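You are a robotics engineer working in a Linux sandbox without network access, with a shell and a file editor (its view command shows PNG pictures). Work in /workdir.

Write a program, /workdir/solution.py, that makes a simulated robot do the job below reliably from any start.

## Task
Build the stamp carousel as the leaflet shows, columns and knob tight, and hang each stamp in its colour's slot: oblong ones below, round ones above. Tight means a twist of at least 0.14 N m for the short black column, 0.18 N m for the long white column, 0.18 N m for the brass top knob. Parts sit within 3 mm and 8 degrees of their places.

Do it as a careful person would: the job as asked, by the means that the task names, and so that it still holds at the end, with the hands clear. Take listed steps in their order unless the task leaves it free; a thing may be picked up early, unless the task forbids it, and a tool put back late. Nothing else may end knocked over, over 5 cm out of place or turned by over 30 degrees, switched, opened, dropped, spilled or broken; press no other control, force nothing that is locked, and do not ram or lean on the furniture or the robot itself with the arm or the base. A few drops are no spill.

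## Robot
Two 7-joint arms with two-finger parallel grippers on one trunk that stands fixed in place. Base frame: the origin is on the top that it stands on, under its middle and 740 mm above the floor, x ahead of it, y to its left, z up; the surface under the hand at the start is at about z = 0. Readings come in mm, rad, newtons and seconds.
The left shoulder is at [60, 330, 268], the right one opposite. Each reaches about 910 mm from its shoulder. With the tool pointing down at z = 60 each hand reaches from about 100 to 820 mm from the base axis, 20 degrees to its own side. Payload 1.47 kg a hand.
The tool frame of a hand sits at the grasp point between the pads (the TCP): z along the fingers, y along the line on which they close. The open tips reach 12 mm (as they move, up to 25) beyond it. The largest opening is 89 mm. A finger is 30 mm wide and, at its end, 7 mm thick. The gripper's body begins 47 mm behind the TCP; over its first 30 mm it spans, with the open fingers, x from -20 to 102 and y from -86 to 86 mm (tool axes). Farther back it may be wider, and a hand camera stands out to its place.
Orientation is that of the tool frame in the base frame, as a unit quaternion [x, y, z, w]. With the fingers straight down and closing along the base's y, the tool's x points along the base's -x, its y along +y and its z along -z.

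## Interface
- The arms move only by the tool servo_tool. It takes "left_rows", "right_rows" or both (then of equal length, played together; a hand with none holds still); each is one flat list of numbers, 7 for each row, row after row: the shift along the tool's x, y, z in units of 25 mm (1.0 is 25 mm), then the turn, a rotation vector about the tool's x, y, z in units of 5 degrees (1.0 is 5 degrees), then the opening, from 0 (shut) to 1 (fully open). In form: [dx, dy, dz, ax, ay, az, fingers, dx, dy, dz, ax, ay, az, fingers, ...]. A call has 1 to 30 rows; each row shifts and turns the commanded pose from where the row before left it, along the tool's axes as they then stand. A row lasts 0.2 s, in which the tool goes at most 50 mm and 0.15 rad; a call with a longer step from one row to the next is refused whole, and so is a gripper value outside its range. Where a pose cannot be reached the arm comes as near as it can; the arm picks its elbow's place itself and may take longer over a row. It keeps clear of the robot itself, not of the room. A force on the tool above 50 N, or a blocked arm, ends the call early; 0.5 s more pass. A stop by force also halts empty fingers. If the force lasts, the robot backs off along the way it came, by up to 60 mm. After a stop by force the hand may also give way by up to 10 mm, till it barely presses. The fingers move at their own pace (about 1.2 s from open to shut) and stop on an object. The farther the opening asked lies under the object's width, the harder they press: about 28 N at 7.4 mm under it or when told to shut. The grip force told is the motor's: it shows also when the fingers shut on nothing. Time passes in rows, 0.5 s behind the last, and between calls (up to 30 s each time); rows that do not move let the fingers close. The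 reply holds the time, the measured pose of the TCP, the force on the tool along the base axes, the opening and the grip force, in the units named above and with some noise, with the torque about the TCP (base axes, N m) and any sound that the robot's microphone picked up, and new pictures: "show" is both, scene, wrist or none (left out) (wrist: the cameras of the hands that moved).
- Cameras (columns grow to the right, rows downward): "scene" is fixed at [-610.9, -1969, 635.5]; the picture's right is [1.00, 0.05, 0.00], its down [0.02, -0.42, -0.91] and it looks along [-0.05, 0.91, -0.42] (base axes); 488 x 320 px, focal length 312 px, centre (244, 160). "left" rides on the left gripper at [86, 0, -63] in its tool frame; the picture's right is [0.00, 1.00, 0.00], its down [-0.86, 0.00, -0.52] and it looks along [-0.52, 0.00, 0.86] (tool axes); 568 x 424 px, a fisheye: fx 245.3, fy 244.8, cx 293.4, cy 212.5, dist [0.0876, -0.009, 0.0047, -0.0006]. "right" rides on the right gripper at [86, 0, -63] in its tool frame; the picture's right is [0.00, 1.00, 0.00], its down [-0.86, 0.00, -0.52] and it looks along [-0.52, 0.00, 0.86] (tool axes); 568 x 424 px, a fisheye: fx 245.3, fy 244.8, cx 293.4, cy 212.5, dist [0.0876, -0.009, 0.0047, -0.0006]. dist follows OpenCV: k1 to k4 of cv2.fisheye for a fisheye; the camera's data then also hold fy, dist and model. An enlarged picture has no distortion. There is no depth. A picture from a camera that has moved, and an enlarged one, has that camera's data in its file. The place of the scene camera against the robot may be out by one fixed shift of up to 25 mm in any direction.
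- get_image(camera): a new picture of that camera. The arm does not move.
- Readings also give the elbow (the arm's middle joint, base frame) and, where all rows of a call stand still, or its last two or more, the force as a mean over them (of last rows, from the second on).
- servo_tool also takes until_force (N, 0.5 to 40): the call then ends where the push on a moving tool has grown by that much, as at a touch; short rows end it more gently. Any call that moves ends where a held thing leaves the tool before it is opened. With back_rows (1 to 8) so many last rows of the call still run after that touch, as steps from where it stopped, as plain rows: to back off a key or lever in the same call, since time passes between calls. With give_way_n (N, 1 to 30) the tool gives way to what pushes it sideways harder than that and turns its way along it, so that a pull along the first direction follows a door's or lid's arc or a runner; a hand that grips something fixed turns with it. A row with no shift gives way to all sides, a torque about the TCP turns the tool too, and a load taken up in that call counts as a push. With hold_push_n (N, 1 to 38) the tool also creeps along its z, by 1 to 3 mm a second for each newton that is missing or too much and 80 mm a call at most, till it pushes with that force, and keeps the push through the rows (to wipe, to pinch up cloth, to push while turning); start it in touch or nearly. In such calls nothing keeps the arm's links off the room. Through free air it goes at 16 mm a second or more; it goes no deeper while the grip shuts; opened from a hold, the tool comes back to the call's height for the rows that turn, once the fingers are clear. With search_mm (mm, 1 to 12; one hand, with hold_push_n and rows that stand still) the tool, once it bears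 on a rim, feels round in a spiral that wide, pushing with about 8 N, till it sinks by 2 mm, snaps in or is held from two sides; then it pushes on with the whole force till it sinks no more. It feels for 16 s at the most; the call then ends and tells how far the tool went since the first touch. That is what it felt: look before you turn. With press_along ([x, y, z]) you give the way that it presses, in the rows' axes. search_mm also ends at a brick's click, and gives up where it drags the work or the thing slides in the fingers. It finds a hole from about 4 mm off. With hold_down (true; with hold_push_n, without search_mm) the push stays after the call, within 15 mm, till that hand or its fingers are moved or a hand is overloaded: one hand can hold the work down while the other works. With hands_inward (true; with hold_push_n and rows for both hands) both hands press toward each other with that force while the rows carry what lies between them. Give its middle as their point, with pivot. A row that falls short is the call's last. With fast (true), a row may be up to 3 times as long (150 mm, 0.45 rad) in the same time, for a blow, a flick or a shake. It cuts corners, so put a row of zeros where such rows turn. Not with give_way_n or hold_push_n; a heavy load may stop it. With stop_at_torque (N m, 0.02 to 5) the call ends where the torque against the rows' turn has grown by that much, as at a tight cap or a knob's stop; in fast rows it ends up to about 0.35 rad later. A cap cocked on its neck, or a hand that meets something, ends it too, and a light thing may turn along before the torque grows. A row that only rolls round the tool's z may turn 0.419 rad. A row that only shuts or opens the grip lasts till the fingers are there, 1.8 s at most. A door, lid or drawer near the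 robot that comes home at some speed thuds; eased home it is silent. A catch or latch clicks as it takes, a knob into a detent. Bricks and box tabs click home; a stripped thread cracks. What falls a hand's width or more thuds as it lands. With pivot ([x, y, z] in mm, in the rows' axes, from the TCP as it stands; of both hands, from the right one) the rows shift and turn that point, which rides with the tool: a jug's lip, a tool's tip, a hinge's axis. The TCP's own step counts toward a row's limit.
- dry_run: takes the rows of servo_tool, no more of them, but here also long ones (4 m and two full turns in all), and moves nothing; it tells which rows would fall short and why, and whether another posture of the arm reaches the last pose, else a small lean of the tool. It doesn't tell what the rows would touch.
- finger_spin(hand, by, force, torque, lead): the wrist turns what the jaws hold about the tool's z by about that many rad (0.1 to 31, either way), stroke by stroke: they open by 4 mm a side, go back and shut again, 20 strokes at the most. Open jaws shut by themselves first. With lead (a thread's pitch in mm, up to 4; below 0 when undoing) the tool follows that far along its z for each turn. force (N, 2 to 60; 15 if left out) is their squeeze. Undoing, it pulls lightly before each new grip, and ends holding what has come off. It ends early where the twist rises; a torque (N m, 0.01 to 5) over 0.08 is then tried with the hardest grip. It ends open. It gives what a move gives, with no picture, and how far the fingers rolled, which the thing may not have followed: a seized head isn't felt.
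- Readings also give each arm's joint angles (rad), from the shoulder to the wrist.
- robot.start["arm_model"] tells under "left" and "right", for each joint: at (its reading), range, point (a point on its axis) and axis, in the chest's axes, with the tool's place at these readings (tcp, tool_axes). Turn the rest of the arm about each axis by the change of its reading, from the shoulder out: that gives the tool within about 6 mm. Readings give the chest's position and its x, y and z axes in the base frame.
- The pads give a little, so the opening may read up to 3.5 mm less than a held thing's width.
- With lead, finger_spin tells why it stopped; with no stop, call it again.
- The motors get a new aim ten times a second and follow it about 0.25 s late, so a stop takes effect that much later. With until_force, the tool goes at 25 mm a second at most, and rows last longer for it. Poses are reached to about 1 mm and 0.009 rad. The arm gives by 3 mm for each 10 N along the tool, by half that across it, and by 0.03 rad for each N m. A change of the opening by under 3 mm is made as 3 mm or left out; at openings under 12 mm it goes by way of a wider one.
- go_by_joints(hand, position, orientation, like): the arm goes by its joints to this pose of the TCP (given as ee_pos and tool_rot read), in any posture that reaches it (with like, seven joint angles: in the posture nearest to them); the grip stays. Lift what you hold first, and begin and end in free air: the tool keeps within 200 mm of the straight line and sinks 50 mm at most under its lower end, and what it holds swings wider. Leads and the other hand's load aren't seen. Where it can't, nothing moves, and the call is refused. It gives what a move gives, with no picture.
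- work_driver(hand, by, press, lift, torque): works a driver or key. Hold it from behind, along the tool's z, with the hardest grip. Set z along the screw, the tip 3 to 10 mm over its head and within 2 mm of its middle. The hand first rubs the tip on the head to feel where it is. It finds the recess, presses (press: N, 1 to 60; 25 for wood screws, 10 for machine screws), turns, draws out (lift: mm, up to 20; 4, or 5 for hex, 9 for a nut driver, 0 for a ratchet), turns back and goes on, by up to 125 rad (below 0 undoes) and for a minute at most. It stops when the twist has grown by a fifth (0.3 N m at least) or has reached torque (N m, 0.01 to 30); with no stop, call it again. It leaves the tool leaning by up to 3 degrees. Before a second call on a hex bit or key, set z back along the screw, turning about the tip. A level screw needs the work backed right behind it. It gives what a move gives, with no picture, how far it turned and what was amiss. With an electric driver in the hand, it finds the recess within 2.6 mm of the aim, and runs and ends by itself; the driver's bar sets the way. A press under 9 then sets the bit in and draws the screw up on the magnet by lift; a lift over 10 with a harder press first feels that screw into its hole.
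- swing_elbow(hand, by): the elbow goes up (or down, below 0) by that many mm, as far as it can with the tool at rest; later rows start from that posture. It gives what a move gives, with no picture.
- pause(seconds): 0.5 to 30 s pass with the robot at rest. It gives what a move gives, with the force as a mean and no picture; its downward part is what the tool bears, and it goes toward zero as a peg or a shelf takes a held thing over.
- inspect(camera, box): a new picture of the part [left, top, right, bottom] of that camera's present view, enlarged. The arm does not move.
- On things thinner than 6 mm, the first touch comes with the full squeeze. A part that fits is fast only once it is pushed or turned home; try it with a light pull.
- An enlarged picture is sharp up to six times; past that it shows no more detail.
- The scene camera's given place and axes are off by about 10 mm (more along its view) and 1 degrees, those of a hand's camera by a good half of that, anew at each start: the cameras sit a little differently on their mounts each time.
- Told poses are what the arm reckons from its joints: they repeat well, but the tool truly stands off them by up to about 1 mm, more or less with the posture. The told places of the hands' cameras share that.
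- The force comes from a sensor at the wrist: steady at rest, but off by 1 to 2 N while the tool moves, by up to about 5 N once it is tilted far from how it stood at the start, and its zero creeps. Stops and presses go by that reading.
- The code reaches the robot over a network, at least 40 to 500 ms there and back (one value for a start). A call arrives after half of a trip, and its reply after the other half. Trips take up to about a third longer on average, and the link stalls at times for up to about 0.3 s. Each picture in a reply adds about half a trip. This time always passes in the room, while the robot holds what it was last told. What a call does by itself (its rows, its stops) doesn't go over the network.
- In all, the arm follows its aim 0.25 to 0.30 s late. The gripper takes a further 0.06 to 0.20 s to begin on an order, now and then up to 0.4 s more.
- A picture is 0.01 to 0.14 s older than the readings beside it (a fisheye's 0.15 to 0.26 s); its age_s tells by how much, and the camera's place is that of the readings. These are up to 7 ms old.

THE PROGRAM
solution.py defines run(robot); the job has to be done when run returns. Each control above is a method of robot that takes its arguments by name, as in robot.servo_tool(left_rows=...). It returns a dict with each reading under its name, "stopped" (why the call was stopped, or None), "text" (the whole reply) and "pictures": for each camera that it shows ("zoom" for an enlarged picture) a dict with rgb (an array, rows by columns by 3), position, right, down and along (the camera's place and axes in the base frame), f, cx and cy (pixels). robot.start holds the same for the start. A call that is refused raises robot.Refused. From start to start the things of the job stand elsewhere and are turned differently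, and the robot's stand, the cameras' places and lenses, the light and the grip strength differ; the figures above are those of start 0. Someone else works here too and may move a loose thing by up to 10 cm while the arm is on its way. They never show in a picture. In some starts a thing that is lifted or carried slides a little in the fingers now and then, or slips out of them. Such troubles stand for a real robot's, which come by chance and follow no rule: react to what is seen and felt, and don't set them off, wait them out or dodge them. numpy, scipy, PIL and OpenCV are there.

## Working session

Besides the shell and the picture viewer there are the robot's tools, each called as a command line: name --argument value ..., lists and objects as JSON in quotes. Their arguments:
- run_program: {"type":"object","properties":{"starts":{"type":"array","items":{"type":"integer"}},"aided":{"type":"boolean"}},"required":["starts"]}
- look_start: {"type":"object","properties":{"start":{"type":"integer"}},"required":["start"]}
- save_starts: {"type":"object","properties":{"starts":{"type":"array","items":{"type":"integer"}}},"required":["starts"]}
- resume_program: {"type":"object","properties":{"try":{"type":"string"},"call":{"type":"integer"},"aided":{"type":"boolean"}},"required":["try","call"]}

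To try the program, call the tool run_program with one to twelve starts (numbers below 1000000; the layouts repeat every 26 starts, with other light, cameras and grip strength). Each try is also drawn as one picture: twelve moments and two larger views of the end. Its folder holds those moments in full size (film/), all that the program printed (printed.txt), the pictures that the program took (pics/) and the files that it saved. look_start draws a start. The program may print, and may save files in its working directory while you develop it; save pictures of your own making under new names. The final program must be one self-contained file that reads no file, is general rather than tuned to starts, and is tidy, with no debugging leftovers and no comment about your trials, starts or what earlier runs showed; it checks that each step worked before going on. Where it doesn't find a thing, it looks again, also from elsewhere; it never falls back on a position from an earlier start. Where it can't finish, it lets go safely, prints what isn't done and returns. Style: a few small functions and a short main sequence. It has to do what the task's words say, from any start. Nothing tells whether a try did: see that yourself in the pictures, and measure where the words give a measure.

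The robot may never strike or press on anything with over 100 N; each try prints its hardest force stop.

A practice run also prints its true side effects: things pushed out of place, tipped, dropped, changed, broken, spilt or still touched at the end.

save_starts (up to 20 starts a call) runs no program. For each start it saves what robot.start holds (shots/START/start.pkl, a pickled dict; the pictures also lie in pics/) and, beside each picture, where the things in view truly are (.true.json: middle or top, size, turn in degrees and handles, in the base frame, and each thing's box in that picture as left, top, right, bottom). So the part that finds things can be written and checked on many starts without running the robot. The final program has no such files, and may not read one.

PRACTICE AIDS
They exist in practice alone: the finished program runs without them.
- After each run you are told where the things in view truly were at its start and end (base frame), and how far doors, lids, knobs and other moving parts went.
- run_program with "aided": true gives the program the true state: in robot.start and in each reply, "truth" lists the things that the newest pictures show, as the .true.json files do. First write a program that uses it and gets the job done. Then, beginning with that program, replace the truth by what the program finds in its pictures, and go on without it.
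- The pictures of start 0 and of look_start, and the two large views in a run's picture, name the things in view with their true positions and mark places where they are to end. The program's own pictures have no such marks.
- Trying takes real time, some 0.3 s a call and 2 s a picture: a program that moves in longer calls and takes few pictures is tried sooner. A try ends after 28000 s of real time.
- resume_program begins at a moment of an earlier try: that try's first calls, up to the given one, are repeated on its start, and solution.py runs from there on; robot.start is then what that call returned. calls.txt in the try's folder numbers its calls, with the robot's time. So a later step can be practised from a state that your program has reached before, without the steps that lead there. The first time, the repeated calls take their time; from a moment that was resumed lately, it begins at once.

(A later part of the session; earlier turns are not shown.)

```bash
cd /workdir && cat src/30_hand.py src/40_cell.py
```

```text
# ---------------------------------------------------------------- the hands

SWEEP = np.array([600, 600, 350, 450, 250, 300, 110])  # mm that a hand may travel for a radian of each joint
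STILL = np.zeros(3), np.zeros(3)


def shortest_path(costs, free):
    """The cheapest chain of nodes from node 0 to node 1 whose legs are all free, or None."""
    while True:
        path, before = [1], dijkstra(costs, indices=0, return_predecessors=True)[1]
        if before[1] < 0:
            return None
        while path[0]:
            path.insert(0, before[path[0]])
        blocked = next((leg for leg in zip(path, path[1:]) if not free(*leg)), None)
        if blocked is None:
            return path
        costs[blocked] = np.inf


class Hand:
    """One arm with its gripper and camera."""

    def __init__(self, cell, name):
        self.cell, self.name = cell, name
        self.arm = Kinematics(cell.reply['arm_model'][name], np.array(cell.reply['chest position']))
        self.side = np.sign(self.arm.shoulder[1])
        self.bias = np.zeros(3)  # by which this arm's readings differ from the first one's
        self.mount = np.zeros(6)  # by how much the camera sits shifted and turned
        self.table_colour = np.float32([150, 140, 115])
        self.aim, self.opening = self.pose, self.width
        self.load, self.hold = None, None  # the thing held, and its pose in the tool frame
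        self.rest = None  # the posture in which it waits
        self.barred = []  # postures that it has failed to get to

    def read(self, what):
        return np.array(self.cell.reply[f'{self.name}_{what}'], float)

    @property
    def pose(self):
        return Pose(self.read('ee_pos') - self.bias, Rotation.from_quat(self.read('tool_rot')).as_matrix())

    @property
    def q(self):
        return self.read('joint angles')

    @property
    def width(self):
        return float(self.read('grip_width'))

    @property
    def other(self):
        return next(hand for hand in self.cell.hands if hand is not self)

    def end_balls(self):
        balls = hand_balls(round(self.width))
        return np.vstack([balls, placed(self.hold, self.load.kind.balls)]) if self.load else balls

    def balls(self, q=None, end=None):
        tool, near, far = self.arm.body(self.q if q is None else q)
        return np.vstack([near, far, placed(tool, self.end_balls() if end is None else end)])

    def screens(self):
        """The parts of the robot that may stand in this hand's pictures, as solids."""
        tool, half, tip = self.pose, self.width / 2, fingertip(self.width)
        fingers = [(tool.nudged([0, side * (half + out), tip - back]), size) for side in (1, -1)
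                   for out, back, size in [(4, 5, (16, 4, 6)), (7.5, 30, (16, 7.5, 21)), (14, 62, (18, 28, 14))]]
        balls = np.vstack([self.arm.body(self.q)[1], self.other.balls()])
        return fingers + [(Pose(ball[:3]), (ball[3], ball[3])) for ball in balls if 12 < ball[3] > ball[2] - tool.p[2] - 60]

    def look(self):
        self.cell.call('pause', seconds=0.5)
        return View(self, self.cell.call('get_image', camera=self.name)['pictures'][self.name])

    def gap(self, q, solids, end, rival):
        """The room that a posture leaves to the solids, the arm itself and the balls round the other arm."""
        tool, near, far = self.arm.body(q)
        end = placed(tool, end)
        every = np.vstack([near[8:], far, end])
        return min(solids.gap(every).min(), ball_gap(end, near), ball_gap(far[-5:], near) + 30, ball_gap(every, rival))

    def reach(self, poses, solids, end, margin, rival=None):
        """A posture at the first pose from which the others can be gone through with that margin, or None."""
        if any(solids.gap(placed(pose, end)).min() < margin for pose in poses[::-1]):
            return None
        rival = self.other.balls(self.other.rest) if rival is None else rival
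        for first in self.arm.postures(poses[0]):
            if any(np.abs(first - q).max() < 0.2 for q in self.barred):
                continue
            q = first
            for pose in poses:
                before, q = q, self.arm.solve(pose, q)
                if q is None or np.abs(q - before).max() > 2 or self.gap(q, solids, end, rival) < margin:
                    break
            else:
                return first
        return None

    def route(self, goal):
        """Postures that lead to the goal by straight moves of the joints."""
        solids, end, rival, start = self.cell.solids(), self.end_balls(), self.other.balls(), self.q
        slack = [min(18, self.gap(q, solids, end, rival) - 1.5) for q in (start, goal)]
        nodes = []
        for share in (0, 0.5, 1):
            q = start + share * (goal - start)
            nodes += [q + lift * np.array([0, -1, 0, 0, 0, np.cos(q[4]), 0]) for lift in (0.15, 0.4)]
            tool = self.arm.chain(q)[0]
            facing = bearing(tool.p - self.arm.shoulder)
            nodes += [self.arm.solve(tool + lift * Z, q) for lift in (60, 160)]
            nodes += [self.arm.folded(facing, roll, lean) for roll in {start[6], goal[6], q[6]} for lean in (0.75, 1.2)]

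        def usable(q):
            return (q is not None and self.arm.allows(q) and self.arm.chain(q)[0].p[2] > 120
                    and self.gap(q, solids, end, rival) > 18)

        nodes = [start, goal, *filter(usable, nodes)]

        @lru_cache(None)
        def free(i, j):
            count = int(np.abs(nodes[j] - nodes[i]) @ SWEEP / 25) + 3
            way, steps = np.linspace(nodes[i], nodes[j], count), np.arange(count)
            tips = np.array([self.arm.chain(q)[0].p for q in way])
            if tips[:, 2].min() < min(tips[0, 2], tips[-1, 2]) - 35:
                return False
            rise = (steps - count / 6).clip(0)
            need = np.minimum((18 if i else slack[0]) + rise, (slack[1] if j == 1 else 18) + rise[::-1]).clip(None, 18)
            return all(self.gap(way[k], solids, end, rival) >= need[k] for k in sorted(steps[1:-1], key=lambda k: k % 5))

        for _ in range(5):
            costs = cdist(nodes, nodes, 'chebyshev') + 0.8
            path = shortest_path(costs, free)
            if path:
                return [nodes[k] for k in path[1:]]
            tries = [nodes[k] + RANDOM.normal(0, [0.3, 0.3, 0.3, 0.3, 0.2, 0.3, 0.8]) for k in (0, 1, -1) * 15]
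            nodes += [q for q in tries if usable(q)][:12]
        self.barred.append(goal)
        raise NoWay(f'there is no free way for the {self.name} arm')

    def swing(self, q, pose=None, splits=3):
        """Goes straight to a posture, in halves if need be."""
        start, pose = self.q, pose or self.arm.chain(q)[0]
        strays = np.linalg.norm(self.arm.chain((start + q) / 2)[0].p - (self.pose.p + pose.p) / 2) > 120
        reply = None if strays else self.cell.call(
            'go_by_joints', hand=self.name, position=(pose.p + self.bias).tolist(), like=q.tolist(),
            orientation=Rotation.from_matrix(pose.R).as_quat().tolist())
        if reply:
            self.aim = self.pose if reply['stopped'] else pose
            self.feel()
            if reply['stopped']:
                raise Trouble(reply['stopped'])
        elif splits:
            self.swing((start + q) / 2, None, splits - 1)
            self.swing(q, pose, splits - 1)
        else:
            self.barred.append(q)
            raise NoWay(f'the {self.name} arm finds no way')

    def travel(self, goal, pose=None):
        """Goes to a posture, and to the pose meant by it, round everything that is known."""
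        *between, last = self.route(goal)
        for q in between:
            self.swing(q)
        self.swing(last, pose)

    def park(self):
        if np.abs(self.q - self.rest).max() > 0.3:
            self.travel(self.rest)

    def rows(self, rows, **options):
        """Plays rows of (shift in mm, turn in rad) along the tool's axes; tells whether they were cut short."""
        flat = [float(v) for shift, spin in rows
                for v in (*np.divide(shift, 25), *np.degrees(spin) / 5, min(1, self.opening / FULL_OPENING))]
        reply = self.cell.call('servo_tool', **{self.name + '_rows': flat}, **options)
        for shift, spin in rows:
            self.aim = self.aim.nudged(shift, spin)
        short = not reply or bool(reply['stopped']) or 'out of reach' in reply['text']
        if short or options.keys() - {'until_force'}:
            self.aim = self.pose
        self.feel()
        return short

    def slide(self, target, speed=150, **options):
        """Moves the tool on a straight line; tells whether it was stopped on the way."""
        start = self.aim
        shift, spin = target.p - start.p, rotvec(start.R.T @ target.R)
        count = int(max(np.linalg.norm(shift) / (0.2 * speed), np.linalg.norm(spin) / 0.1)) + 1
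        rows = [((start.R @ from_rotvec(spin * k / count)).T @ shift / count, spin / count) for k in range(count)]
        return any(self.rows(rows[k:k + 30], **options) for k in range(0, count, 30))

    def withdraw(self, distance):
        self.slide(self.aim.nudged([0, 0, -distance]))

    def grip(self, opening):
        self.opening = opening
        self.rows([STILL])

    def feel(self):
        """Notices when the load has slipped out of the fingers."""
        if self.load and self.width < 14:
            thing, self.load = self.load, None
            thing.last_seen = self.pose @ self.hold
            raise Trouble(f'the {thing.name} slipped out of the fingers')

    def close_on(self, thing, pose, width):
        """Shuts the fingers on a thing, which they centre between them."""
        self.grip(0)
        if not width - 5 < self.width < width + 3:
            raise Trouble(f'the fingers did not close well on the {thing.name}')
        hold = self.pose.inverse() @ pose
        self.load, self.hold = thing, hold - Y * (hold @ [0, 0, thing.kind.tips])[1]
        thing.pose, thing.last_seen = None, pose

    def give_up_load(self):
        thing, self.load = self.load, None
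        thing.pose = thing.last_seen = self.pose @ self.hold


# ---------------------------------------------------------------- the workplace

TABLE = np.array([428, 592])  # half sizes; the carousel's base is put out in its middle
MAST = [(Pose([-45, 0, 400], turn(Y, -0.1)), (30, 400)), (Pose([0, 0, 30]), (52, 32))]


def furniture(middle):
    """The table, the walls behind and to its left, the cabinet to its right and the leaflet's stand, as solids."""
    return [(Pose(middle + [0, 0, -515]), (2000, 2000, 500)),
            (Pose(middle + [TABLE[0] + 500, 0, 0]), (500, 2000, 2000)),
            (Pose(middle + [0, TABLE[1] + 500, 0]), (2000, 500, 2000)),
            (Pose(middle + [450, -TABLE[1] - 500, 0]), (500, 500, 2000)),
            (Pose(middle + [216, -20, 0], turn(Y, 0.35)).nudged([40, 0, 142]), (40, 212, 142))]


class Cell:
    """The robot, and what it knows of the things round it."""

    def __init__(self, robot):
        self.robot, self.reply = robot, robot.start
        self.hands = [Hand(self, 'left'), Hand(self, 'right')]
        self.middle = None  # of the table
        self.base = Thing('base', BASE)
        self.things = [self.base, *job_list(self.base)]
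        self.shaken = False  # whether the carousel may have been moved

    def call(self, control, **arguments):
        """The robot's reply, or None if it refuses."""
        try:
            reply = getattr(self.robot, control)(**arguments)
        except self.robot.Refused:
            return None
        if 'left_ee_pos' in reply:
            self.reply = reply
        return reply

    def fixed(self, *without):
        items = [] if self.middle is None else furniture(self.middle)
        items += MAST + [(Pose(hand.arm.shoulder * [1, 1, 0]), (65, 12)) for hand in self.hands]
        return items + [item for thing in self.things if thing.pose and thing not in without for item in thing.solids()]

    def solids(self, *without):
        """What the arms have to keep clear of."""
        return Solids(self.fixed(*without))

    def screens(self, *without):
        """What may block a camera's view."""
        return Solids(self.fixed(*without) + [item for hand in self.hands if hand.load not in (None, *without)
                                              for item in hand.load.solids(hand.pose @ hand.hold)])

    def on_table(self, points):
        if self.middle is None:
            return (np.abs(points[:, :2] - [250, 0]) < 350).all(1)
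        return (np.abs(points - self.middle)[:, :2] < TABLE - 8).all(1)

    def nearest_hands(self, point):
        return sorted(self.hands, key=lambda hand: apart(hand.arm.shoulder, point))

    def carrier(self):
        return next((hand for hand in self.hands if hand.load), None)

    def lost(self):
        return [thing for thing in self.things if not thing.pose and all(hand.load is not thing for hand in self.hands)]

    def loose(self):
        return [thing for thing in self.things if thing.pose and not thing.seated]

    def seated(self):
        return [thing for thing in self.things if thing.seated]

    def move_carousel(self, part, pose):
        """Takes a part's new pose: the whole carousel shifts with it, and what rests on it turns with it."""
        change, shift = pose @ part.pose.inverse(), pose.p - part.pose.p
        for thing in self.seated():
            thing.pose = change @ thing.pose if thing.rests_on(part) else thing.pose + shift
```

```bash
cd /workdir && cat src/50_find.py
```

```text
# ---------------------------------------------------------------- finding things

ROUGHLY = np.array([20, 20, 12, 0, 0, 0])
ON_TABLE = np.array([6, 6, 0, 0, 0, 0.3])
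SURE, LIKELY = 0.5, 0.35  # ratings of finds
MOUNT_SPREAD = np.array([6, 6, 8, 0.012, 0.012, 0.012])


def base_in(cell, view):
    """The base's pose in a view of an uncorrected camera, with the quality of that find."""
    best, screens = (0, None), cell.screens(cell.base)
    for _, guess in guesses(view, cell.base, Pose(), screens):
        pose, quality = fit([view], cell.base, guess, screens, ROUGHLY, reaches=(14, 10, 6, 3))
        around = view.project(pose @ (90 * circle(24)))
        quality *= (view.has(around, 'table') & view.framed(around)).mean()
        best = max(best, (quality, pose), key=lambda find: find[0])
    return best


def find_base(cell):
    """Draws both hands in and up, which is safe in an unknown room, and looks round for the base."""
    for hand in cell.hands:
        foot = hand.arm.shoulder * [1, 1, 0]
        hand.slide(Pose(foot + 290 * heading(bearing(hand.pose.p - foot)) + 360 * Z, hand.pose.R))
    for roll in (0, 1.0, 1.0, 1.0, 1.0):
        for hand in cell.hands:
            if roll:
                hand.slide(hand.aim.nudged([0, 0, 0], [0, 0, roll * hand.side]))
            quality, pose = base_in(cell, hand.look())
            if quality > 0.4:
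                cell.middle = pose.p * [1, 1, 0]
                cell.base.pose = Pose(cell.middle)
                return
    raise Trouble('the base is nowhere to be seen')


def choose_rest(cell, hand):
    """The folded posture that is turned as far from the other arm as the room allows."""
    postures = [hand.arm.folded(hand.side * angle) for angle in np.arange(1.0, -0.5, -0.1)]
    room = [min(40, hand.gap(q, cell.solids(), hand_balls(60), hand.other.balls())) for q in postures]
    hand.rest = postures[np.argmax(room)]


def tour(cell, hand, stops):
    """Takes a picture at each stop, from the first of its poses that can be reached."""
    views = []
    for poses in stops:
        for pose in poses:
            q = hand.reach([pose], cell.solids(), hand.end_balls(), 25)
            if q is not None and cell.on_table(pose.p[None]):
                with suppress(NoWay):
                    hand.travel(q, pose)
                    views.append(hand.look())
                    break
    return views


def overview(hand, shift=0.0):
    """Stops from which a hand sees its side of the table, looking this way and that along an arc."""
    foot, arc = hand.arm.shoulder * [1, 1, 0], [(1.3, -1), (0.35, -1), (-0.45, -1), (-0.95, 1), (-0.25, 1), (0.7, 1)]
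    return [[Pose(foot + radius * heading(hand.side * (angle + shift)) + 300 * Z,
                  down(hand.side * (angle + shift + way * np.pi / 2))) for radius in (360, 300, 240)]
            for angle, way in arc]


def round_about(hand, point, heights):
    """Stops from which a hand sees a point from all sides."""
    away = bearing(point - hand.arm.shoulder)
    return [[Pose(point * [1, 1, 0] + shift * heading(away) + (height + abs(shift) / 3) * Z,
                  down(away + hand.side * (k + 0.5 - len(heights) / 2) * 2 * np.pi / len(heights)))
             for shift in (0, 50, -50, 110, -110, -200)] for k, height in enumerate(heights)]


def round_carousel(cell, hand):
    """Stops from which a hand sees the carousel from the side, and the table under it."""
    return [[Pose(cell.base.pose.p + 170 * way + 170 * Z, down(bearing(way) + angle)) for angle in (0, 0.5, -0.5)]
            for way in circle(5)]


def calibrate(cell, hand, views):
    """Corrects a hand's camera by where it sees the base from many sides; returns the base's place by this arm."""
    screens, state = cell.screens(cell.base), np.zeros(8)
    finds = [(view, *base_in(cell, view)) for view in views]
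    finds = [(view, pose) for view, quality, pose in finds if quality > 0.3 and apart(pose.p, cell.base.pose.p) < 45]
    if len(finds) < 3:
        raise Trouble(f'the {hand.name} camera does not see the base')

    def misses(x):
        hand.mount = x[:6] * MOUNT_SPREAD
        pose = cell.base.pose + [*x[6:], 0]
        return np.concatenate([trace.merit * trace.misses(pose) for trace in traces] + [0.5 * x[:6]])

    for reach in (3, 2, 1.5):
        traces = [Trace(view, cell.base, pose, screens, reach) for view, pose in finds]
        state = least_squares(misses, state, loss='cauchy', f_scale=0.2 * reach, diff_step=1e-4).x
        misses(state)
        finds = [(view, cell.base.pose + [*state[6:], 0]) for view, _ in finds]
    return finds[0][1]


def showing(views, thing, pose, screens):
    """The views that show a thing in that pose, the nearest first."""
    probes = pose @ thing.kind.main.probes
    views = [view for view in views if view.shows(probes, screens).mean() > 0.6]
    return sorted(views, key=lambda view: np.linalg.norm(view.eye - pose.p))[:4]


def colour_score(views, thing, pose):
    return np.mean([likeness(view, thing.kind, pose.p, pose.R) for view in views] or 0)


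def settle(views, thing, guess, screens):
    """Refines a guess at a thing on the table; returns how well the views bear it out, and the pose."""
    views = showing(views, thing, guess, screens)
    if not views:
        return 0, guess
    pose, quality = fit(views, thing, guess, screens, ON_TABLE)
    return quality * colour_score(views, thing, pose), pose


def candidates(views, thing, rests, screens):
    """The likeliest poses of a thing on the table, each with its rating."""
    seeds = sorted([(np.linalg.norm(view.eye - pose.p) / 2000 - score, pose) for rest in rests for view in views
                    for score, pose in guesses(view, thing, rest, screens)], key=lambda seed: seed[0])
    distinct = []
    for _, pose in seeds:
        if not any(apart(other.p, pose.p) < 12 and other.axis @ pose.axis > 0.9 for other in distinct):
            distinct.append(pose)
    scores = [colour_score(showing(views, thing, pose, screens), thing, pose) for pose in distinct[:40]]
    return [settle(views, thing, distinct[k], screens) for k in np.argsort(scores)[::-1][:5] if scores[k] > 0.55]


def read_label(views, thing, screens):
    """Turns an oblong stamp's pose half round if the views show its label on the other side."""
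    for view in views if thing.kind.labelled else ():
        side = np.sign((view.eye - thing.pose.p) @ thing.pose.R[:, 0])
        face = thing.pose @ np.array([(10 * side, y, z) for y in np.linspace(-13, 13, 9) for z in (5.5, 8, 10.5)])
        pixels = view.project(face)
        size = np.linalg.norm(pixels[12] - pixels[14]) * min(1, np.linalg.norm(pixels[1] - pixels[-2]) / 10)
        if view.shows(face, screens).all() and abs((view.eye - thing.pose.p) @ thing.pose.R[:, 0]) > 30:
            thing.label += side * (0.6 - view.has(pixels, 'wood').mean()) * np.clip(size - 1, 0, 4)
    if thing.label < 0:
        thing.pose, thing.label = thing.pose @ upright([0, 0, 0], np.pi), -thing.label


def search(cell, views, lowest):
    """Looks for the lost things in the views, giving each place to the thing that suits it best."""
    finds = []
    for thorough in (False, True):
        screens = cell.screens()
        finds += [(rating, thing, pose) for thing in cell.lost() for rating, pose
                  in candidates(views, thing, thing.kind.rests[:None if thorough else 1], screens)]
        for rating, thing, pose in sorted(finds, key=lambda find: -find[0]):
            free = cell.solids().gap(placed(pose, thing.kind.balls)).min() > -6
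            if free and not thing.pose and rating > (lowest if thorough else 0.6):
                thing.pose, thing.label = pose, 0
                read_label(views, thing, cell.screens(thing))
    return finds


def survey(cell):
    """Finds the base, corrects both cameras by it and finds the loose things."""
    find_base(cell)
    views, places = [], []
    for hand in cell.hands:
        choose_rest(cell, hand)
    for hand in cell.hands:
        hand.other.park()
        own = tour(cell, hand, overview(hand) + round_about(hand, cell.middle, (60, 170, 60, 170)))
        places.append(calibrate(cell, hand, own))
        views += own
    cell.base.pose, cell.middle = places[0], places[0].p
    cell.hands[1].bias = places[1].p - places[0].p
    search(cell, views, LIKELY)


def locate(cell, thing):
    """Looks for a lost thing: round where it was last, then all over the table, then under the carousel."""
    near = (thing.last_seen or cell.base.pose).p
    first, second = cell.nearest_hands(near)
    shift, views = RANDOM.uniform(-0.25, 0.25), []
    for hand, stops, lowest in [(first, round_about(first, near, [max(170, near[2] + 130)] * 4), SURE),
                                (first, overview(first, shift), SURE), (second, overview(second, shift), SURE),
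                                (first, round_carousel(cell, first), LIKELY)]:
        hand.other.park()
        views += tour(cell, hand, stops)
        if not find_on_carousel(cell, views, thing):
            search(cell, views, lowest)
        if thing.pose:
            return
    raise Trouble(f'the {thing.name} is nowhere to be seen')


def find_carousel(cell):
    """Rises clear of wherever the carousel may now be, and finds it again by its uppermost disc or its base."""
    part = [thing for thing in cell.seated() if thing.kind.radius > 50][-1]
    height = max(thing.pose.p[2] + thing.kind.height for thing in cell.seated()) + 120
    for hand in cell.hands:
        hand.slide(hand.aim + max(0, height - hand.aim.p[2]) * Z)
    hand = next(hand for hand in cell.nearest_hands(part.pose.p) if not hand.load)
    hand.other.park()
    views = tour(cell, hand, round_about(hand, part.pose.p, [height] * 4))
    finds = candidates(views, part, [Pose(part.pose.p * Z)], cell.screens(*cell.seated()))
    rating, pose = max(finds, key=lambda find: find[0], default=(0, None))
    if rating < 0.2:
        raise Trouble('the carousel is nowhere to be seen')
    cell.move_carousel(part, pose)
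    cell.shaken = False


# ---------------------------------------------------------------- checking by sight

SEEN = 0.3  # the least share of a thing's outline that a close view has to bear out
IN_HAND = np.array([4, 0.3, 4, 0.01, 0.15, 0.03])
IN_SLOT = np.array([4, 1.5, 0.5, 0.03, 0.05, 0.2])
ON_STUD = np.array([2, 2, 0, 0, 0, 0.08])
ON_THREAD = np.array([0.7, 0.7, 3, 0.01, 0.01, 0])


def missing(cell, views, thing):
    """Whether the views show the spot where a thing should be, but not its colour."""
    main, screens = thing.kind.main, cell.screens(thing)
    probes = thing.pose @ main.probes
    hits = np.concatenate([view.has(view.project(probes), main.colour)[view.shows(probes, screens)] for view in views])
    return len(hits) > 15 and hits.mean() < 0.2


def lose(thing):
    thing.pose, thing.last_seen, thing.seated = None, thing.pose, False


def review(cell, view):
    """Follows up those loose things that the view shows to have been moved."""
    gone = [thing for thing in cell.loose() if apart(thing.pose.p, view.eye) < 300 and missing(cell, [view], thing)]
    for thing in gone:
        lose(thing)
    if gone:
        search(cell, [view], SURE)
    for thing in gone:
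        thing.pose = thing.pose or thing.last_seen


def check_target(cell, view, thing, limit):
    """Corrects the pose of the thing about to be taken, and calls the pick off if it is not as it was."""
    before = thing.pose
    thing.pose, quality = fit([view], thing, before, cell.screens(thing), ON_TABLE)
    thing.label = min(thing.label, 1)
    read_label([view], thing, cell.screens(thing))
    if quality < SEEN:
        thing.pose = before
        lose(thing)
        search(cell, [view], SURE)
    if quality < SEEN or apart(thing.pose.p, before.p) > limit or thing.pose.R[:, 0] @ before.R[:, 0] < 0.95:
        raise Trouble(f'the {thing.name} is not where it was')


def check_hold(cell, view, hand):
    """Corrects the hold if the load has slid or swung in the fingers."""
    tool, screens = hand.pose, cell.screens(hand.load)
    pose, quality = fit([view], hand.load, tool @ hand.hold, screens, IN_HAND, tool.R)
    hold = tool.inverse() @ pose
    ends = np.outer([0, hand.load.kind.height], Z)
    if quality > SEEN and np.linalg.norm(hold @ ends - hand.hold @ ends, axis=1).max() > 2.5:
        hand.hold = hold


def check_carousel(cell, views, part):
    """Corrects the carousel's pose by one of its discs or its base."""
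    pose, quality = fit(views, part, part.pose, cell.screens(part), 1.5 * ON_STUD)
    if quality < SEEN:
        cell.shaken = True
        raise Trouble(f'the {part.name} is not where it was')
    cell.move_carousel(part, pose)


def find_on_carousel(cell, views, thing):
    """Looks for a thing that was let go at its place, and notes whether it sits right. Tells whether it is there."""
    if not (thing.last_seen and thing.support.seated) or np.linalg.norm(thing.last_seen.p - thing.place.p) > 40:
        return False
    place, freedom = thing.place, IN_SLOT if thing.hangs else ON_THREAD if thing.twist else ON_STUD
    guess = upright([*(thing.last_seen if thing.hangs else place).p[:2], place.p[2]], thing.last_seen.yaw)
    pose, quality = fit(views, thing, guess, cell.screens(thing), freedom, place.R)
    if quality < SEEN:
        return False
    if freedom is ON_STUD:
        cell.move_carousel(cell.base, cell.base.pose + (pose.p - place.p))
    turned_right = not thing.keyed or abs(wrap(pose.yaw - place.yaw)) < np.radians(5)
    thing.seated = thing.tight and turned_right and np.linalg.norm(pose.p - thing.place.p) < 2.5
    thing.pose = upright(thing.place.p, pose.yaw) if thing.seated else pose
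    return True
```

```bash
cd /workdir && cat src/60_plan.py
```

```text
# ---------------------------------------------------------------- planning

ANGLES = np.radians(sorted(range(-165, 181, 15), key=abs))
LEANS, TILTS = (0, 0.26, -0.26, 0.49, -0.49), (0, 0.2, -0.2, 0.38, -0.38)
CARRY = 85  # the height at which fingers and loads pass over the things on the table
# What a grasp is asked for, in turn: that it leads on to the seat, its leans, its margin and the play beside a finger.
ANY_GRASP = [(False, LEANS[:1], 12, 9), (False, LEANS[:1], 6, 6), (False, LEANS[1:], 6, 6), (False, LEANS, 2, 4)]
BEST_GRASP = [(True, LEANS[:1], 12, 9), (True, LEANS[:1], 6, 6), (True, LEANS[1:3], 6, 6), *ANY_GRASP[:3],
              (True, LEANS, 2, 4), ANY_GRASP[3]]


class Pick:
    """How a hand goes about taking a thing."""

    def __init__(self, hand, thing, tool, width, play):
        self.hand, self.thing, self.width, self.opening = hand, thing, width, round(width + 2 * play)
        self.hold = tool.inverse() @ thing.pose
        top = (placed(thing.pose, thing.kind.balls) @ [0, 0, 1, 1]).max()
        self.back = max(top + 20, CARRY) - (tool @ [0, 0, fingertip(width)])[2]
        self.posture = None

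    def tool(self, share=0.0):
        """The tool's pose at the thing as it now lies, or that share of the way back to where it hovers."""
        return (self.thing.pose @ self.hold.inverse()).nudged([0, 0, -share * self.back])


def at_tips(point, axes, width):
    """The tool's pose when its fingertips, shut on that width, are at the point."""
    return Pose(point, axes).nudged([0, 0, -fingertip(width)])


def grasps(hand, thing, leans, play):
    """Tool poses that take hold of a thing, each with the width closed on; the handiest come first."""
    kind, pose = thing.kind, thing.pose
    if pose.axis[2] > 0.9:
        wish = pose.yaw if kind.labelled else bearing(pose.p - hand.arm.shoulder)
        for lean, angle in product(leans, ANGLES):
            height = kind.tips + 15 * abs(np.sin(lean))
            if height < kind.height - 5:
                yield at_tips(pose @ [0, 0, height], down(wish + angle) @ turn(Y, lean), kind.width), kind.width
        return
    for lean, tilt, way, at in product(leans, TILTS[:1 if kind.labelled else None], (-1, 1), kind.sides):
        axes, middle = down(bearing(way * pose.axis)) @ turn(X, tilt) @ turn(Y, lean), pose @ [0, 0, at]
        width = np.ptp(kind.parts[0].corners @ pose.R.T @ axes[:, 1])
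        depth = middle[2] - 1.5 - (width / 2 + play + 7) * abs(np.sin(tilt)) - 15 * abs(np.sin(lean))
        if depth > 2:
            yield at_tips(middle - depth * axes[:, 2] / axes[2, 2], axes, width), width


def can_be_offered(hold):
    """Whether the load is held from the side, with its top away from the camera and free for the other hand."""
    return hold.axis[0] < -0.8 and hold.axis[2] > -0.12


def plan_pick(cell, thing, demands, extra=()):
    solids = Solids(cell.fixed(thing, thing.mounted and thing.support) + list(extra))
    for (leads_on, leans, margin, play), hand in product(demands, cell.nearest_hands(thing.pose.p)):
        for tool, width in grasps(hand, thing, leans, play):
            pick = Pick(hand, thing, tool, width, play)
            way = [pick.tool(1), pick.tool(0.5), tool, tool + CARRY * Z]
            pick.posture = hand.reach(way, solids, hand_balls(pick.opening), margin)
            if pick.posture is None:
                continue
            if not leads_on or can_be_offered(pick.hold) or plan_seat(cell, hand, thing, pick.hold):
                return pick
    return None


def crowds(cell, thing):
    """Whether a thing stands where the stamps go in, or could not be taken once the carousel is built."""
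    distance, base = apart(thing.pose.p, cell.base.pose.p), cell.base.pose
    if thing.mounted or distance > 220:
        return False
    if thing.pose.axis[2] > 0.9 and distance < max(140, 110 + thing.kind.radius):
        return True
    return not plan_pick(cell, thing, ANY_GRASP[1:3], [(base + 78 * Z, (97, 36)), (base + 168 * Z, (68, 55))])


def choose_pick(cell, thing):
    """The pick of that thing, or of one that has to be put aside first."""
    others = sorted([other for other in cell.loose() if other is not thing and not other.mounted],
                    key=lambda other: apart(other.pose.p, thing.pose.p))
    crowding = [other for other in others if thing is not cell.things[1] and crowds(cell, other)]
    hemming = [other for other in others if apart(other.pose.p, thing.pose.p) < 130 + other.kind.radius]
    for choice in [*crowding, thing, *hemming]:
        pick = plan_pick(cell, choice, BEST_GRASP if choice is thing else ANY_GRASP)
        if pick:
            return pick
    raise Trouble(f'no hand gets at the {thing.name}')


def tool_for(spot, rest, hold, yaw):
    """The tool's pose, facing that way, for its load to rest so at the spot."""
    tool = rest @ hold.inverse()
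    return upright(spot, yaw - tool.yaw) @ tool


def seating_tool(thing, hold, yaw):
    return thing.place @ hold.inverse() if thing.keyed else tool_for(thing.place.p, Pose(), hold, yaw)


def way_in(thing):
    """The shifts from its place by which a thing comes to it, the farthest first."""
    out = thing.place.R[:, 0]
    return [48 * out + 45 * Z, 35 * out + 14 * Z, 14 * Z] if thing.hangs else [50 * Z]


def plan_seat(cell, hand, thing, hold):
    """The posture and pose from which a hand can seat a thing that it holds so, or None."""
    if -hold.axis[2] < np.cos(0.08 if thing.twist else 0.3):
        return None
    wish = thing.place.yaw if thing.hangs else bearing(thing.place.p - hand.arm.shoulder)
    solids, end = cell.solids(thing, thing.support), hand_balls(thing.kind.width + 9)
    for angle in ANGLES[:1 if thing.keyed else 13]:
        tool = seating_tool(thing, hold, wish + angle)
        way = [tool + shift for shift in way_in(thing)] + [tool]
        if thing.twist:
            way += [tool.nudged([0, 0, 0], [0, 0, roll]) for roll in (1, 2, 1, 0, -1, -2)]
        posture = hand.reach(way, solids, end, 5 if thing.hangs else 8)
        if posture is not None:
            return posture, way[0]
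    return None


def plan_handover(cell, giver):
    """Where a hand offers its load, low and over a clear spot, and the postures of both arms for it; or None."""
    if not can_be_offered(giver.hold):
        return None
    solids, axes = cell.solids(), frame(np.array([0, -giver.side, -1]), np.array([0, giver.side, -1]))
    spots = np.array(list(product((250, 330, 410), range(-200, 201, 50), (170, 230, 300))))
    costs = [spot[2] + abs(spot[1]) / 4 - min(200, apart(spot, cell.base.pose.p)) for spot in spots]
    for spot in spots[np.argsort(costs)]:
        offer = Pose(spot, axes)
        first = giver.reach([offer, offer.nudged([0, 0, -60])], solids, giver.end_balls(), 25)
        if first is not None:
            tool, rival = taking_tool(giver.load, offer @ giver.hold), giver.balls(first, hand_balls(26)) - [0, 0, 0, 23]
            second = giver.other.reach([tool.nudged([0, 0, -75]), tool], solids, hand_balls(46), 25, rival)
            if second is not None:
                return offer, first, second
    return None


def taking_tool(thing, pose):
    return at_tips(pose @ [0, 0, thing.kind.tips], frame(-pose.axis, X), thing.kind.width)


def plan_set_down(cell, hand):
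    """The posture above, and the tool's pose at, a roomy spot on the table; best one that both arms reach."""
    kind, rest, radius, enough = hand.load.kind, Pose(), hand.load.kind.radius, 50
    if hand.hold.axis[2] > -0.7:
        rest = hand.load.last_seen - hand.load.last_seen @ [0, 0, kind.height / 2] * [1, 1, 0]
        radius, enough = kind.height / 2, 100
    spots = cell.middle + np.mgrid[-175:176:25, -500:501:25, 0:1].reshape(3, -1).T
    room = Solids(cell.fixed()[1:] + [(cell.base.pose, (135, 50))]).gap(np.c_[spots + 8 * Z, np.full(len(spots), radius)])
    reaches = cdist(spots[:, :2], [other.arm.shoulder[:2] for other in cell.hands])
    costs = (4 * (np.abs(reaches - 445) - 175).clip(0).sum(1) - 6 * room.clip(None, enough)
             + np.linalg.norm(spots - hand.pose.p, axis=1) / 4 + RANDOM.uniform(0, 40, len(spots)))
    order, solids, end = np.argsort(costs), cell.solids(), np.vstack([hand_balls(round(hand.width + 14)), hand.end_balls()])
    for spot, angle in product(spots[order[room[order] > 8]][:60], np.radians([0, 45, -45, 90, -90, 135, -135])):
        tool = tool_for(spot, rest, hand.hold, bearing(spot - hand.arm.shoulder) + angle)
        posture = hand.reach([tool + CARRY * Z, tool + CARRY / 2 * Z, tool + 2 * Z], solids, end, 8)
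        if posture is not None:
            return posture, tool
    raise Trouble(f'there is no room to put the {hand.load.name} down')
```

```bash
cd /workdir && cat src/70_steps.py src/80_main.py
```

```text
# ---------------------------------------------------------------- the steps of the job

PITCH = 1.25


def take(cell, pick):
    """Takes hold of a thing and, unless it is on its thread, lifts it clear."""
    hand, thing, mounted = pick.hand, pick.thing, pick.thing.mounted
    hand.other.park()
    hand.grip(pick.opening)
    hand.travel(pick.posture, pick.tool(1))
    view = hand.look()
    check_target(cell, view, thing, 8)
    review(cell, view)
    hand.slide(pick.tool(1))
    if hand.slide(pick.tool(), until_force=3):
        raise Trouble(f'the fingers touched something on their way to the {thing.name}')
    check_target(cell, hand.look(), thing, 4)
    if apart(pick.tool().p, hand.pose.p) > 1.2:
        hand.slide(hand.aim + (pick.tool().p - hand.pose.p) * [1, 1, 0])
    hand.close_on(thing, thing.pose, pick.width)
    if mounted and thing.twist:
        tighten(cell, hand)
        return check_seat(cell, hand, thing)
    tool = hand.aim
    for shift in way_in(thing)[::-1] if mounted else [CARRY * Z]:
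        hand.slide(tool + shift, speed=40 if mounted else 120)


def hand_over(cell, giver, offer, first, second):
    """Passes a thing that was picked up lying to the other hand, which takes it along its axis."""
    taker, thing = giver.other, giver.load
    taker.park()
    giver.travel(first, offer)
    check_hold(cell, giver.look(), giver)
    pose = giver.pose @ giver.hold
    tool = taking_tool(thing, pose)
    taker.grip(thing.kind.width + 20)
    taker.travel(second, tool.nudged([0, 0, -75]))
    if taker.slide(tool, until_force=4):
        raise Trouble(f'the fingers touched something on their way to the {thing.name}')
    giver.feel()
    taker.close_on(thing, pose, thing.kind.width)
    giver.load = None
    giver.grip(giver.width + 22)
    giver.withdraw(60)
    giver.park()


def set_down(cell, hand):
    thing = hand.load
    hand.other.park()
    posture, tool = plan_set_down(cell, hand)
    hand.travel(posture, tool + CARRY * Z)
    view, rest = hand.look(), tool @ hand.hold
    check_hold(cell, view, hand)
    review(cell, view)
    tool = rest @ hand.hold.inverse()
    hand.slide(tool + CARRY * Z)
    if hand.slide(tool + 8 * Z, until_force=3):
        raise Trouble(f'something is in the way of the {thing.name}')
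    hand.slide(tool - 4 * Z, speed=10, until_force=3)
    hand.give_up_load()
    thing.pose = rest
    hand.grip(hand.width + 14)
    hand.withdraw(CARRY)


def seat(cell, hand, posture, above):
    """Brings the load to its place on the carousel and fits it there."""
    thing = hand.load
    hand.other.park()
    hand.travel(posture, above)
    view = hand.look()
    check_hold(cell, view, hand)
    if thing.hangs or thing.twist:
        check_carousel(cell, [view], thing.support)
    if plan_seat(cell, hand, thing, hand.hold):
        tool = seating_tool(thing, hand.hold, above.yaw)
        hand.slide(tool + way_in(thing)[0])
        (hang if thing.hangs else screw_on if thing.twist else slip_on)(cell, hand, tool)
        check_seat(cell, hand, thing)


def misfit(cell, hand):
    cell.shaken = True
    return Trouble(f'the {hand.load.name} does not go into its place')


def feel_for_stud(hand):
    hand.rows([STILL] * 3, hold_push_n=10, search_mm=5, press_along=(hand.pose.R.T @ -Z).tolist())


def slip_on(cell, hand, tool):
    """Lowers a disc over the stud of its column."""
    touched = hand.slide(tool - 5 * Z, speed=15, until_force=3)
    if hand.pose.p[2] > tool.p[2] + 4:
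        feel_for_stud(hand)
    if not touched or hand.pose.p[2] > tool.p[2] + 10:
        raise misfit(cell, hand)
    hand.give_up_load()
    hand.grip(hand.width + 14)


def screw_on(cell, hand, tool):
    """Feels the stud's top beside the hole, and knows that the stud is in the hole when the part sinks under that."""
    beside = tool.nudged([0, 6, 0])
    hand.slide(beside + 22 * Z, until_force=3)
    if not hand.slide(beside, speed=10, until_force=3):
        raise misfit(cell, hand)
    top = hand.pose.p[2]
    hand.slide(hand.aim + 4 * Z)
    hand.slide(tool + (top + 4 - tool.p[2]) * Z)
    hand.slide(hand.aim - 13 * Z, speed=8, until_force=3)
    if hand.pose.p[2] > top - 2.5:
        feel_for_stud(hand)
    if hand.pose.p[2] > top - 2.5:
        raise misfit(cell, hand)
    tighten(cell, hand)


def tighten(cell, hand):
    """Spins the part home, and then tries it with the full grip for the twist that it holds."""
    thing = hand.load
    hand.give_up_load()
    for _ in range(5):
        reply = cell.call('finger_spin', hand=hand.name, by=31, force=15, torque=thing.twist + 0.08, lead=PITCH)
        hand.aim, hand.opening = hand.pose, hand.width
        if reply and reply['stopped'] and twist_held(hand, thing.twist + 0.06) > thing.twist + 0.02:
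            thing.tight = True
            return
    raise Trouble(f'the {thing.name} does not get tight')


def twist_held(hand, enough):
    """Turns the part on by small steps till it resists enough; returns the greatest twist felt."""
    opening, idle, twists = hand.opening, hand.read('ft_torque')[2], [0]
    sense = 1 if hand.q[6] < 2.5 else 0
    hand.slide(hand.aim.nudged([0, 0, 0], [0, 0, 0.5 * (sense - 1)]))
    hand.grip(0)
    while max(twists) < enough and len(twists) < 7:
        hand.rows([(np.zeros(3), 0.05 * Z), STILL, STILL])
        twists.append(hand.read('ft_torque')[2] - idle)
    hand.grip(opening)
    return max(twists)


def hang(cell, hand, tool):
    """Slides a stamp's neck in to the end of its slot, and lowers its head onto the disc."""
    out, (above, mouth, inside) = hand.load.place.R[:, 0], way_in(hand.load)
    if hand.slide(tool + mouth, until_force=3):
        raise misfit(cell, hand)
    if not hand.slide(tool + inside + 4 * out, until_force=3):
        if hand.slide(tool + inside - out, speed=6, until_force=2.5):
            hand.slide(hand.aim + 0.5 * out)
    if (hand.pose.p - tool.p) @ out > 3.5:
        hand.slide(tool + mouth, speed=40)
        hand.slide(tool + above)
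        raise misfit(cell, hand)
    hand.slide(hand.aim - inside - 1.5 * Z, speed=12, until_force=2)
    hand.give_up_load()
    hand.grip(31)


def check_seat(cell, hand, thing):
    """Looks at a thing that was just let go at its place, and draws the hand back."""
    view = hand.look()
    hand.withdraw(thing.kind.height - thing.kind.tips + 30)
    if thing.hangs or thing.twist:
        check_carousel(cell, [view], thing.support)
    if not find_on_carousel(cell, [view], thing):
        lose(thing)
    if not thing.seated:
        raise Trouble(f'the {thing.name} does not sit right')


def check_all(cell):
    """Looks the finished carousel over from all sides for stamps that are no longer in their slots."""
    hand = cell.nearest_hands(cell.base.pose.p)[-1]
    hand.other.park()
    views = tour(cell, hand, round_about(hand, cell.base.pose.p, [280] * 4))
    for disc in {thing.support for thing in cell.things if thing.hangs}:
        check_carousel(cell, views, disc)
    for thing in cell.things:
        if thing.hangs and missing(cell, views, thing):
            lose(thing)


# ---------------------------------------------------------------- the job

def advance(cell, thing):
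    """Takes the next step toward having that thing seated."""
    hand = cell.carrier()
    if cell.shaken:
        find_carousel(cell)
    elif not hand and not thing.pose:
        locate(cell, thing)
    elif not hand:
        take(cell, choose_pick(cell, thing))
    elif hand.load is thing and (plan := plan_seat(cell, hand, thing, hand.hold)):
        seat(cell, hand, *plan)
    elif hand.load is thing and (plan := plan_handover(cell, hand)):
        hand_over(cell, hand, *plan)
    else:
        set_down(cell, hand)


def back_off(cell):
    """Draws the hands back from whatever went wrong, the empty one first."""
    for hand in sorted(cell.hands, key=lambda hand: bool(hand.load)):
        if hand.rest is not None and hand.pose.p[2] < 340:
            if not hand.load and hand.opening == 0:
                hand.grip(hand.width + 14)
            hand.withdraw(40)


def attempt(cell, step, *arguments):
    """Runs a step; tells whether it went without trouble."""
    try:
        step(cell, *arguments)
        return True
    except Trouble as trouble:
        print(f'Trying again: {trouble}.')
        return step is not back_off and attempt(cell, back_off) and False


def build(cell):
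    """Seats the things in their order, till all are there at a last look or one cannot be seated."""
    for _ in range(3):
        for thing in cell.things:
            for _ in range(24):
                if not thing.seated:
                    attempt(cell, advance, thing)
            if not thing.seated:
                return
        if cell.shaken:
            attempt(cell, find_carousel)
        if attempt(cell, check_all) and all(thing.seated for thing in cell.things):
            return


def leave(cell):
    if cell.carrier():
        set_down(cell, cell.carrier())
    for hand in cell.hands:
        hand.park()


def run(robot):
    cell = Cell(robot)
    if any(attempt(cell, survey) for _ in range(3)):
        build(cell)
        any(attempt(cell, leave) for _ in range(3))
    left = [thing.name for thing in cell.things if not thing.seated]
    print('Not done: ' + ', '.join(left) if left else 'The carousel is built and all stamps hang in their slots.')
```

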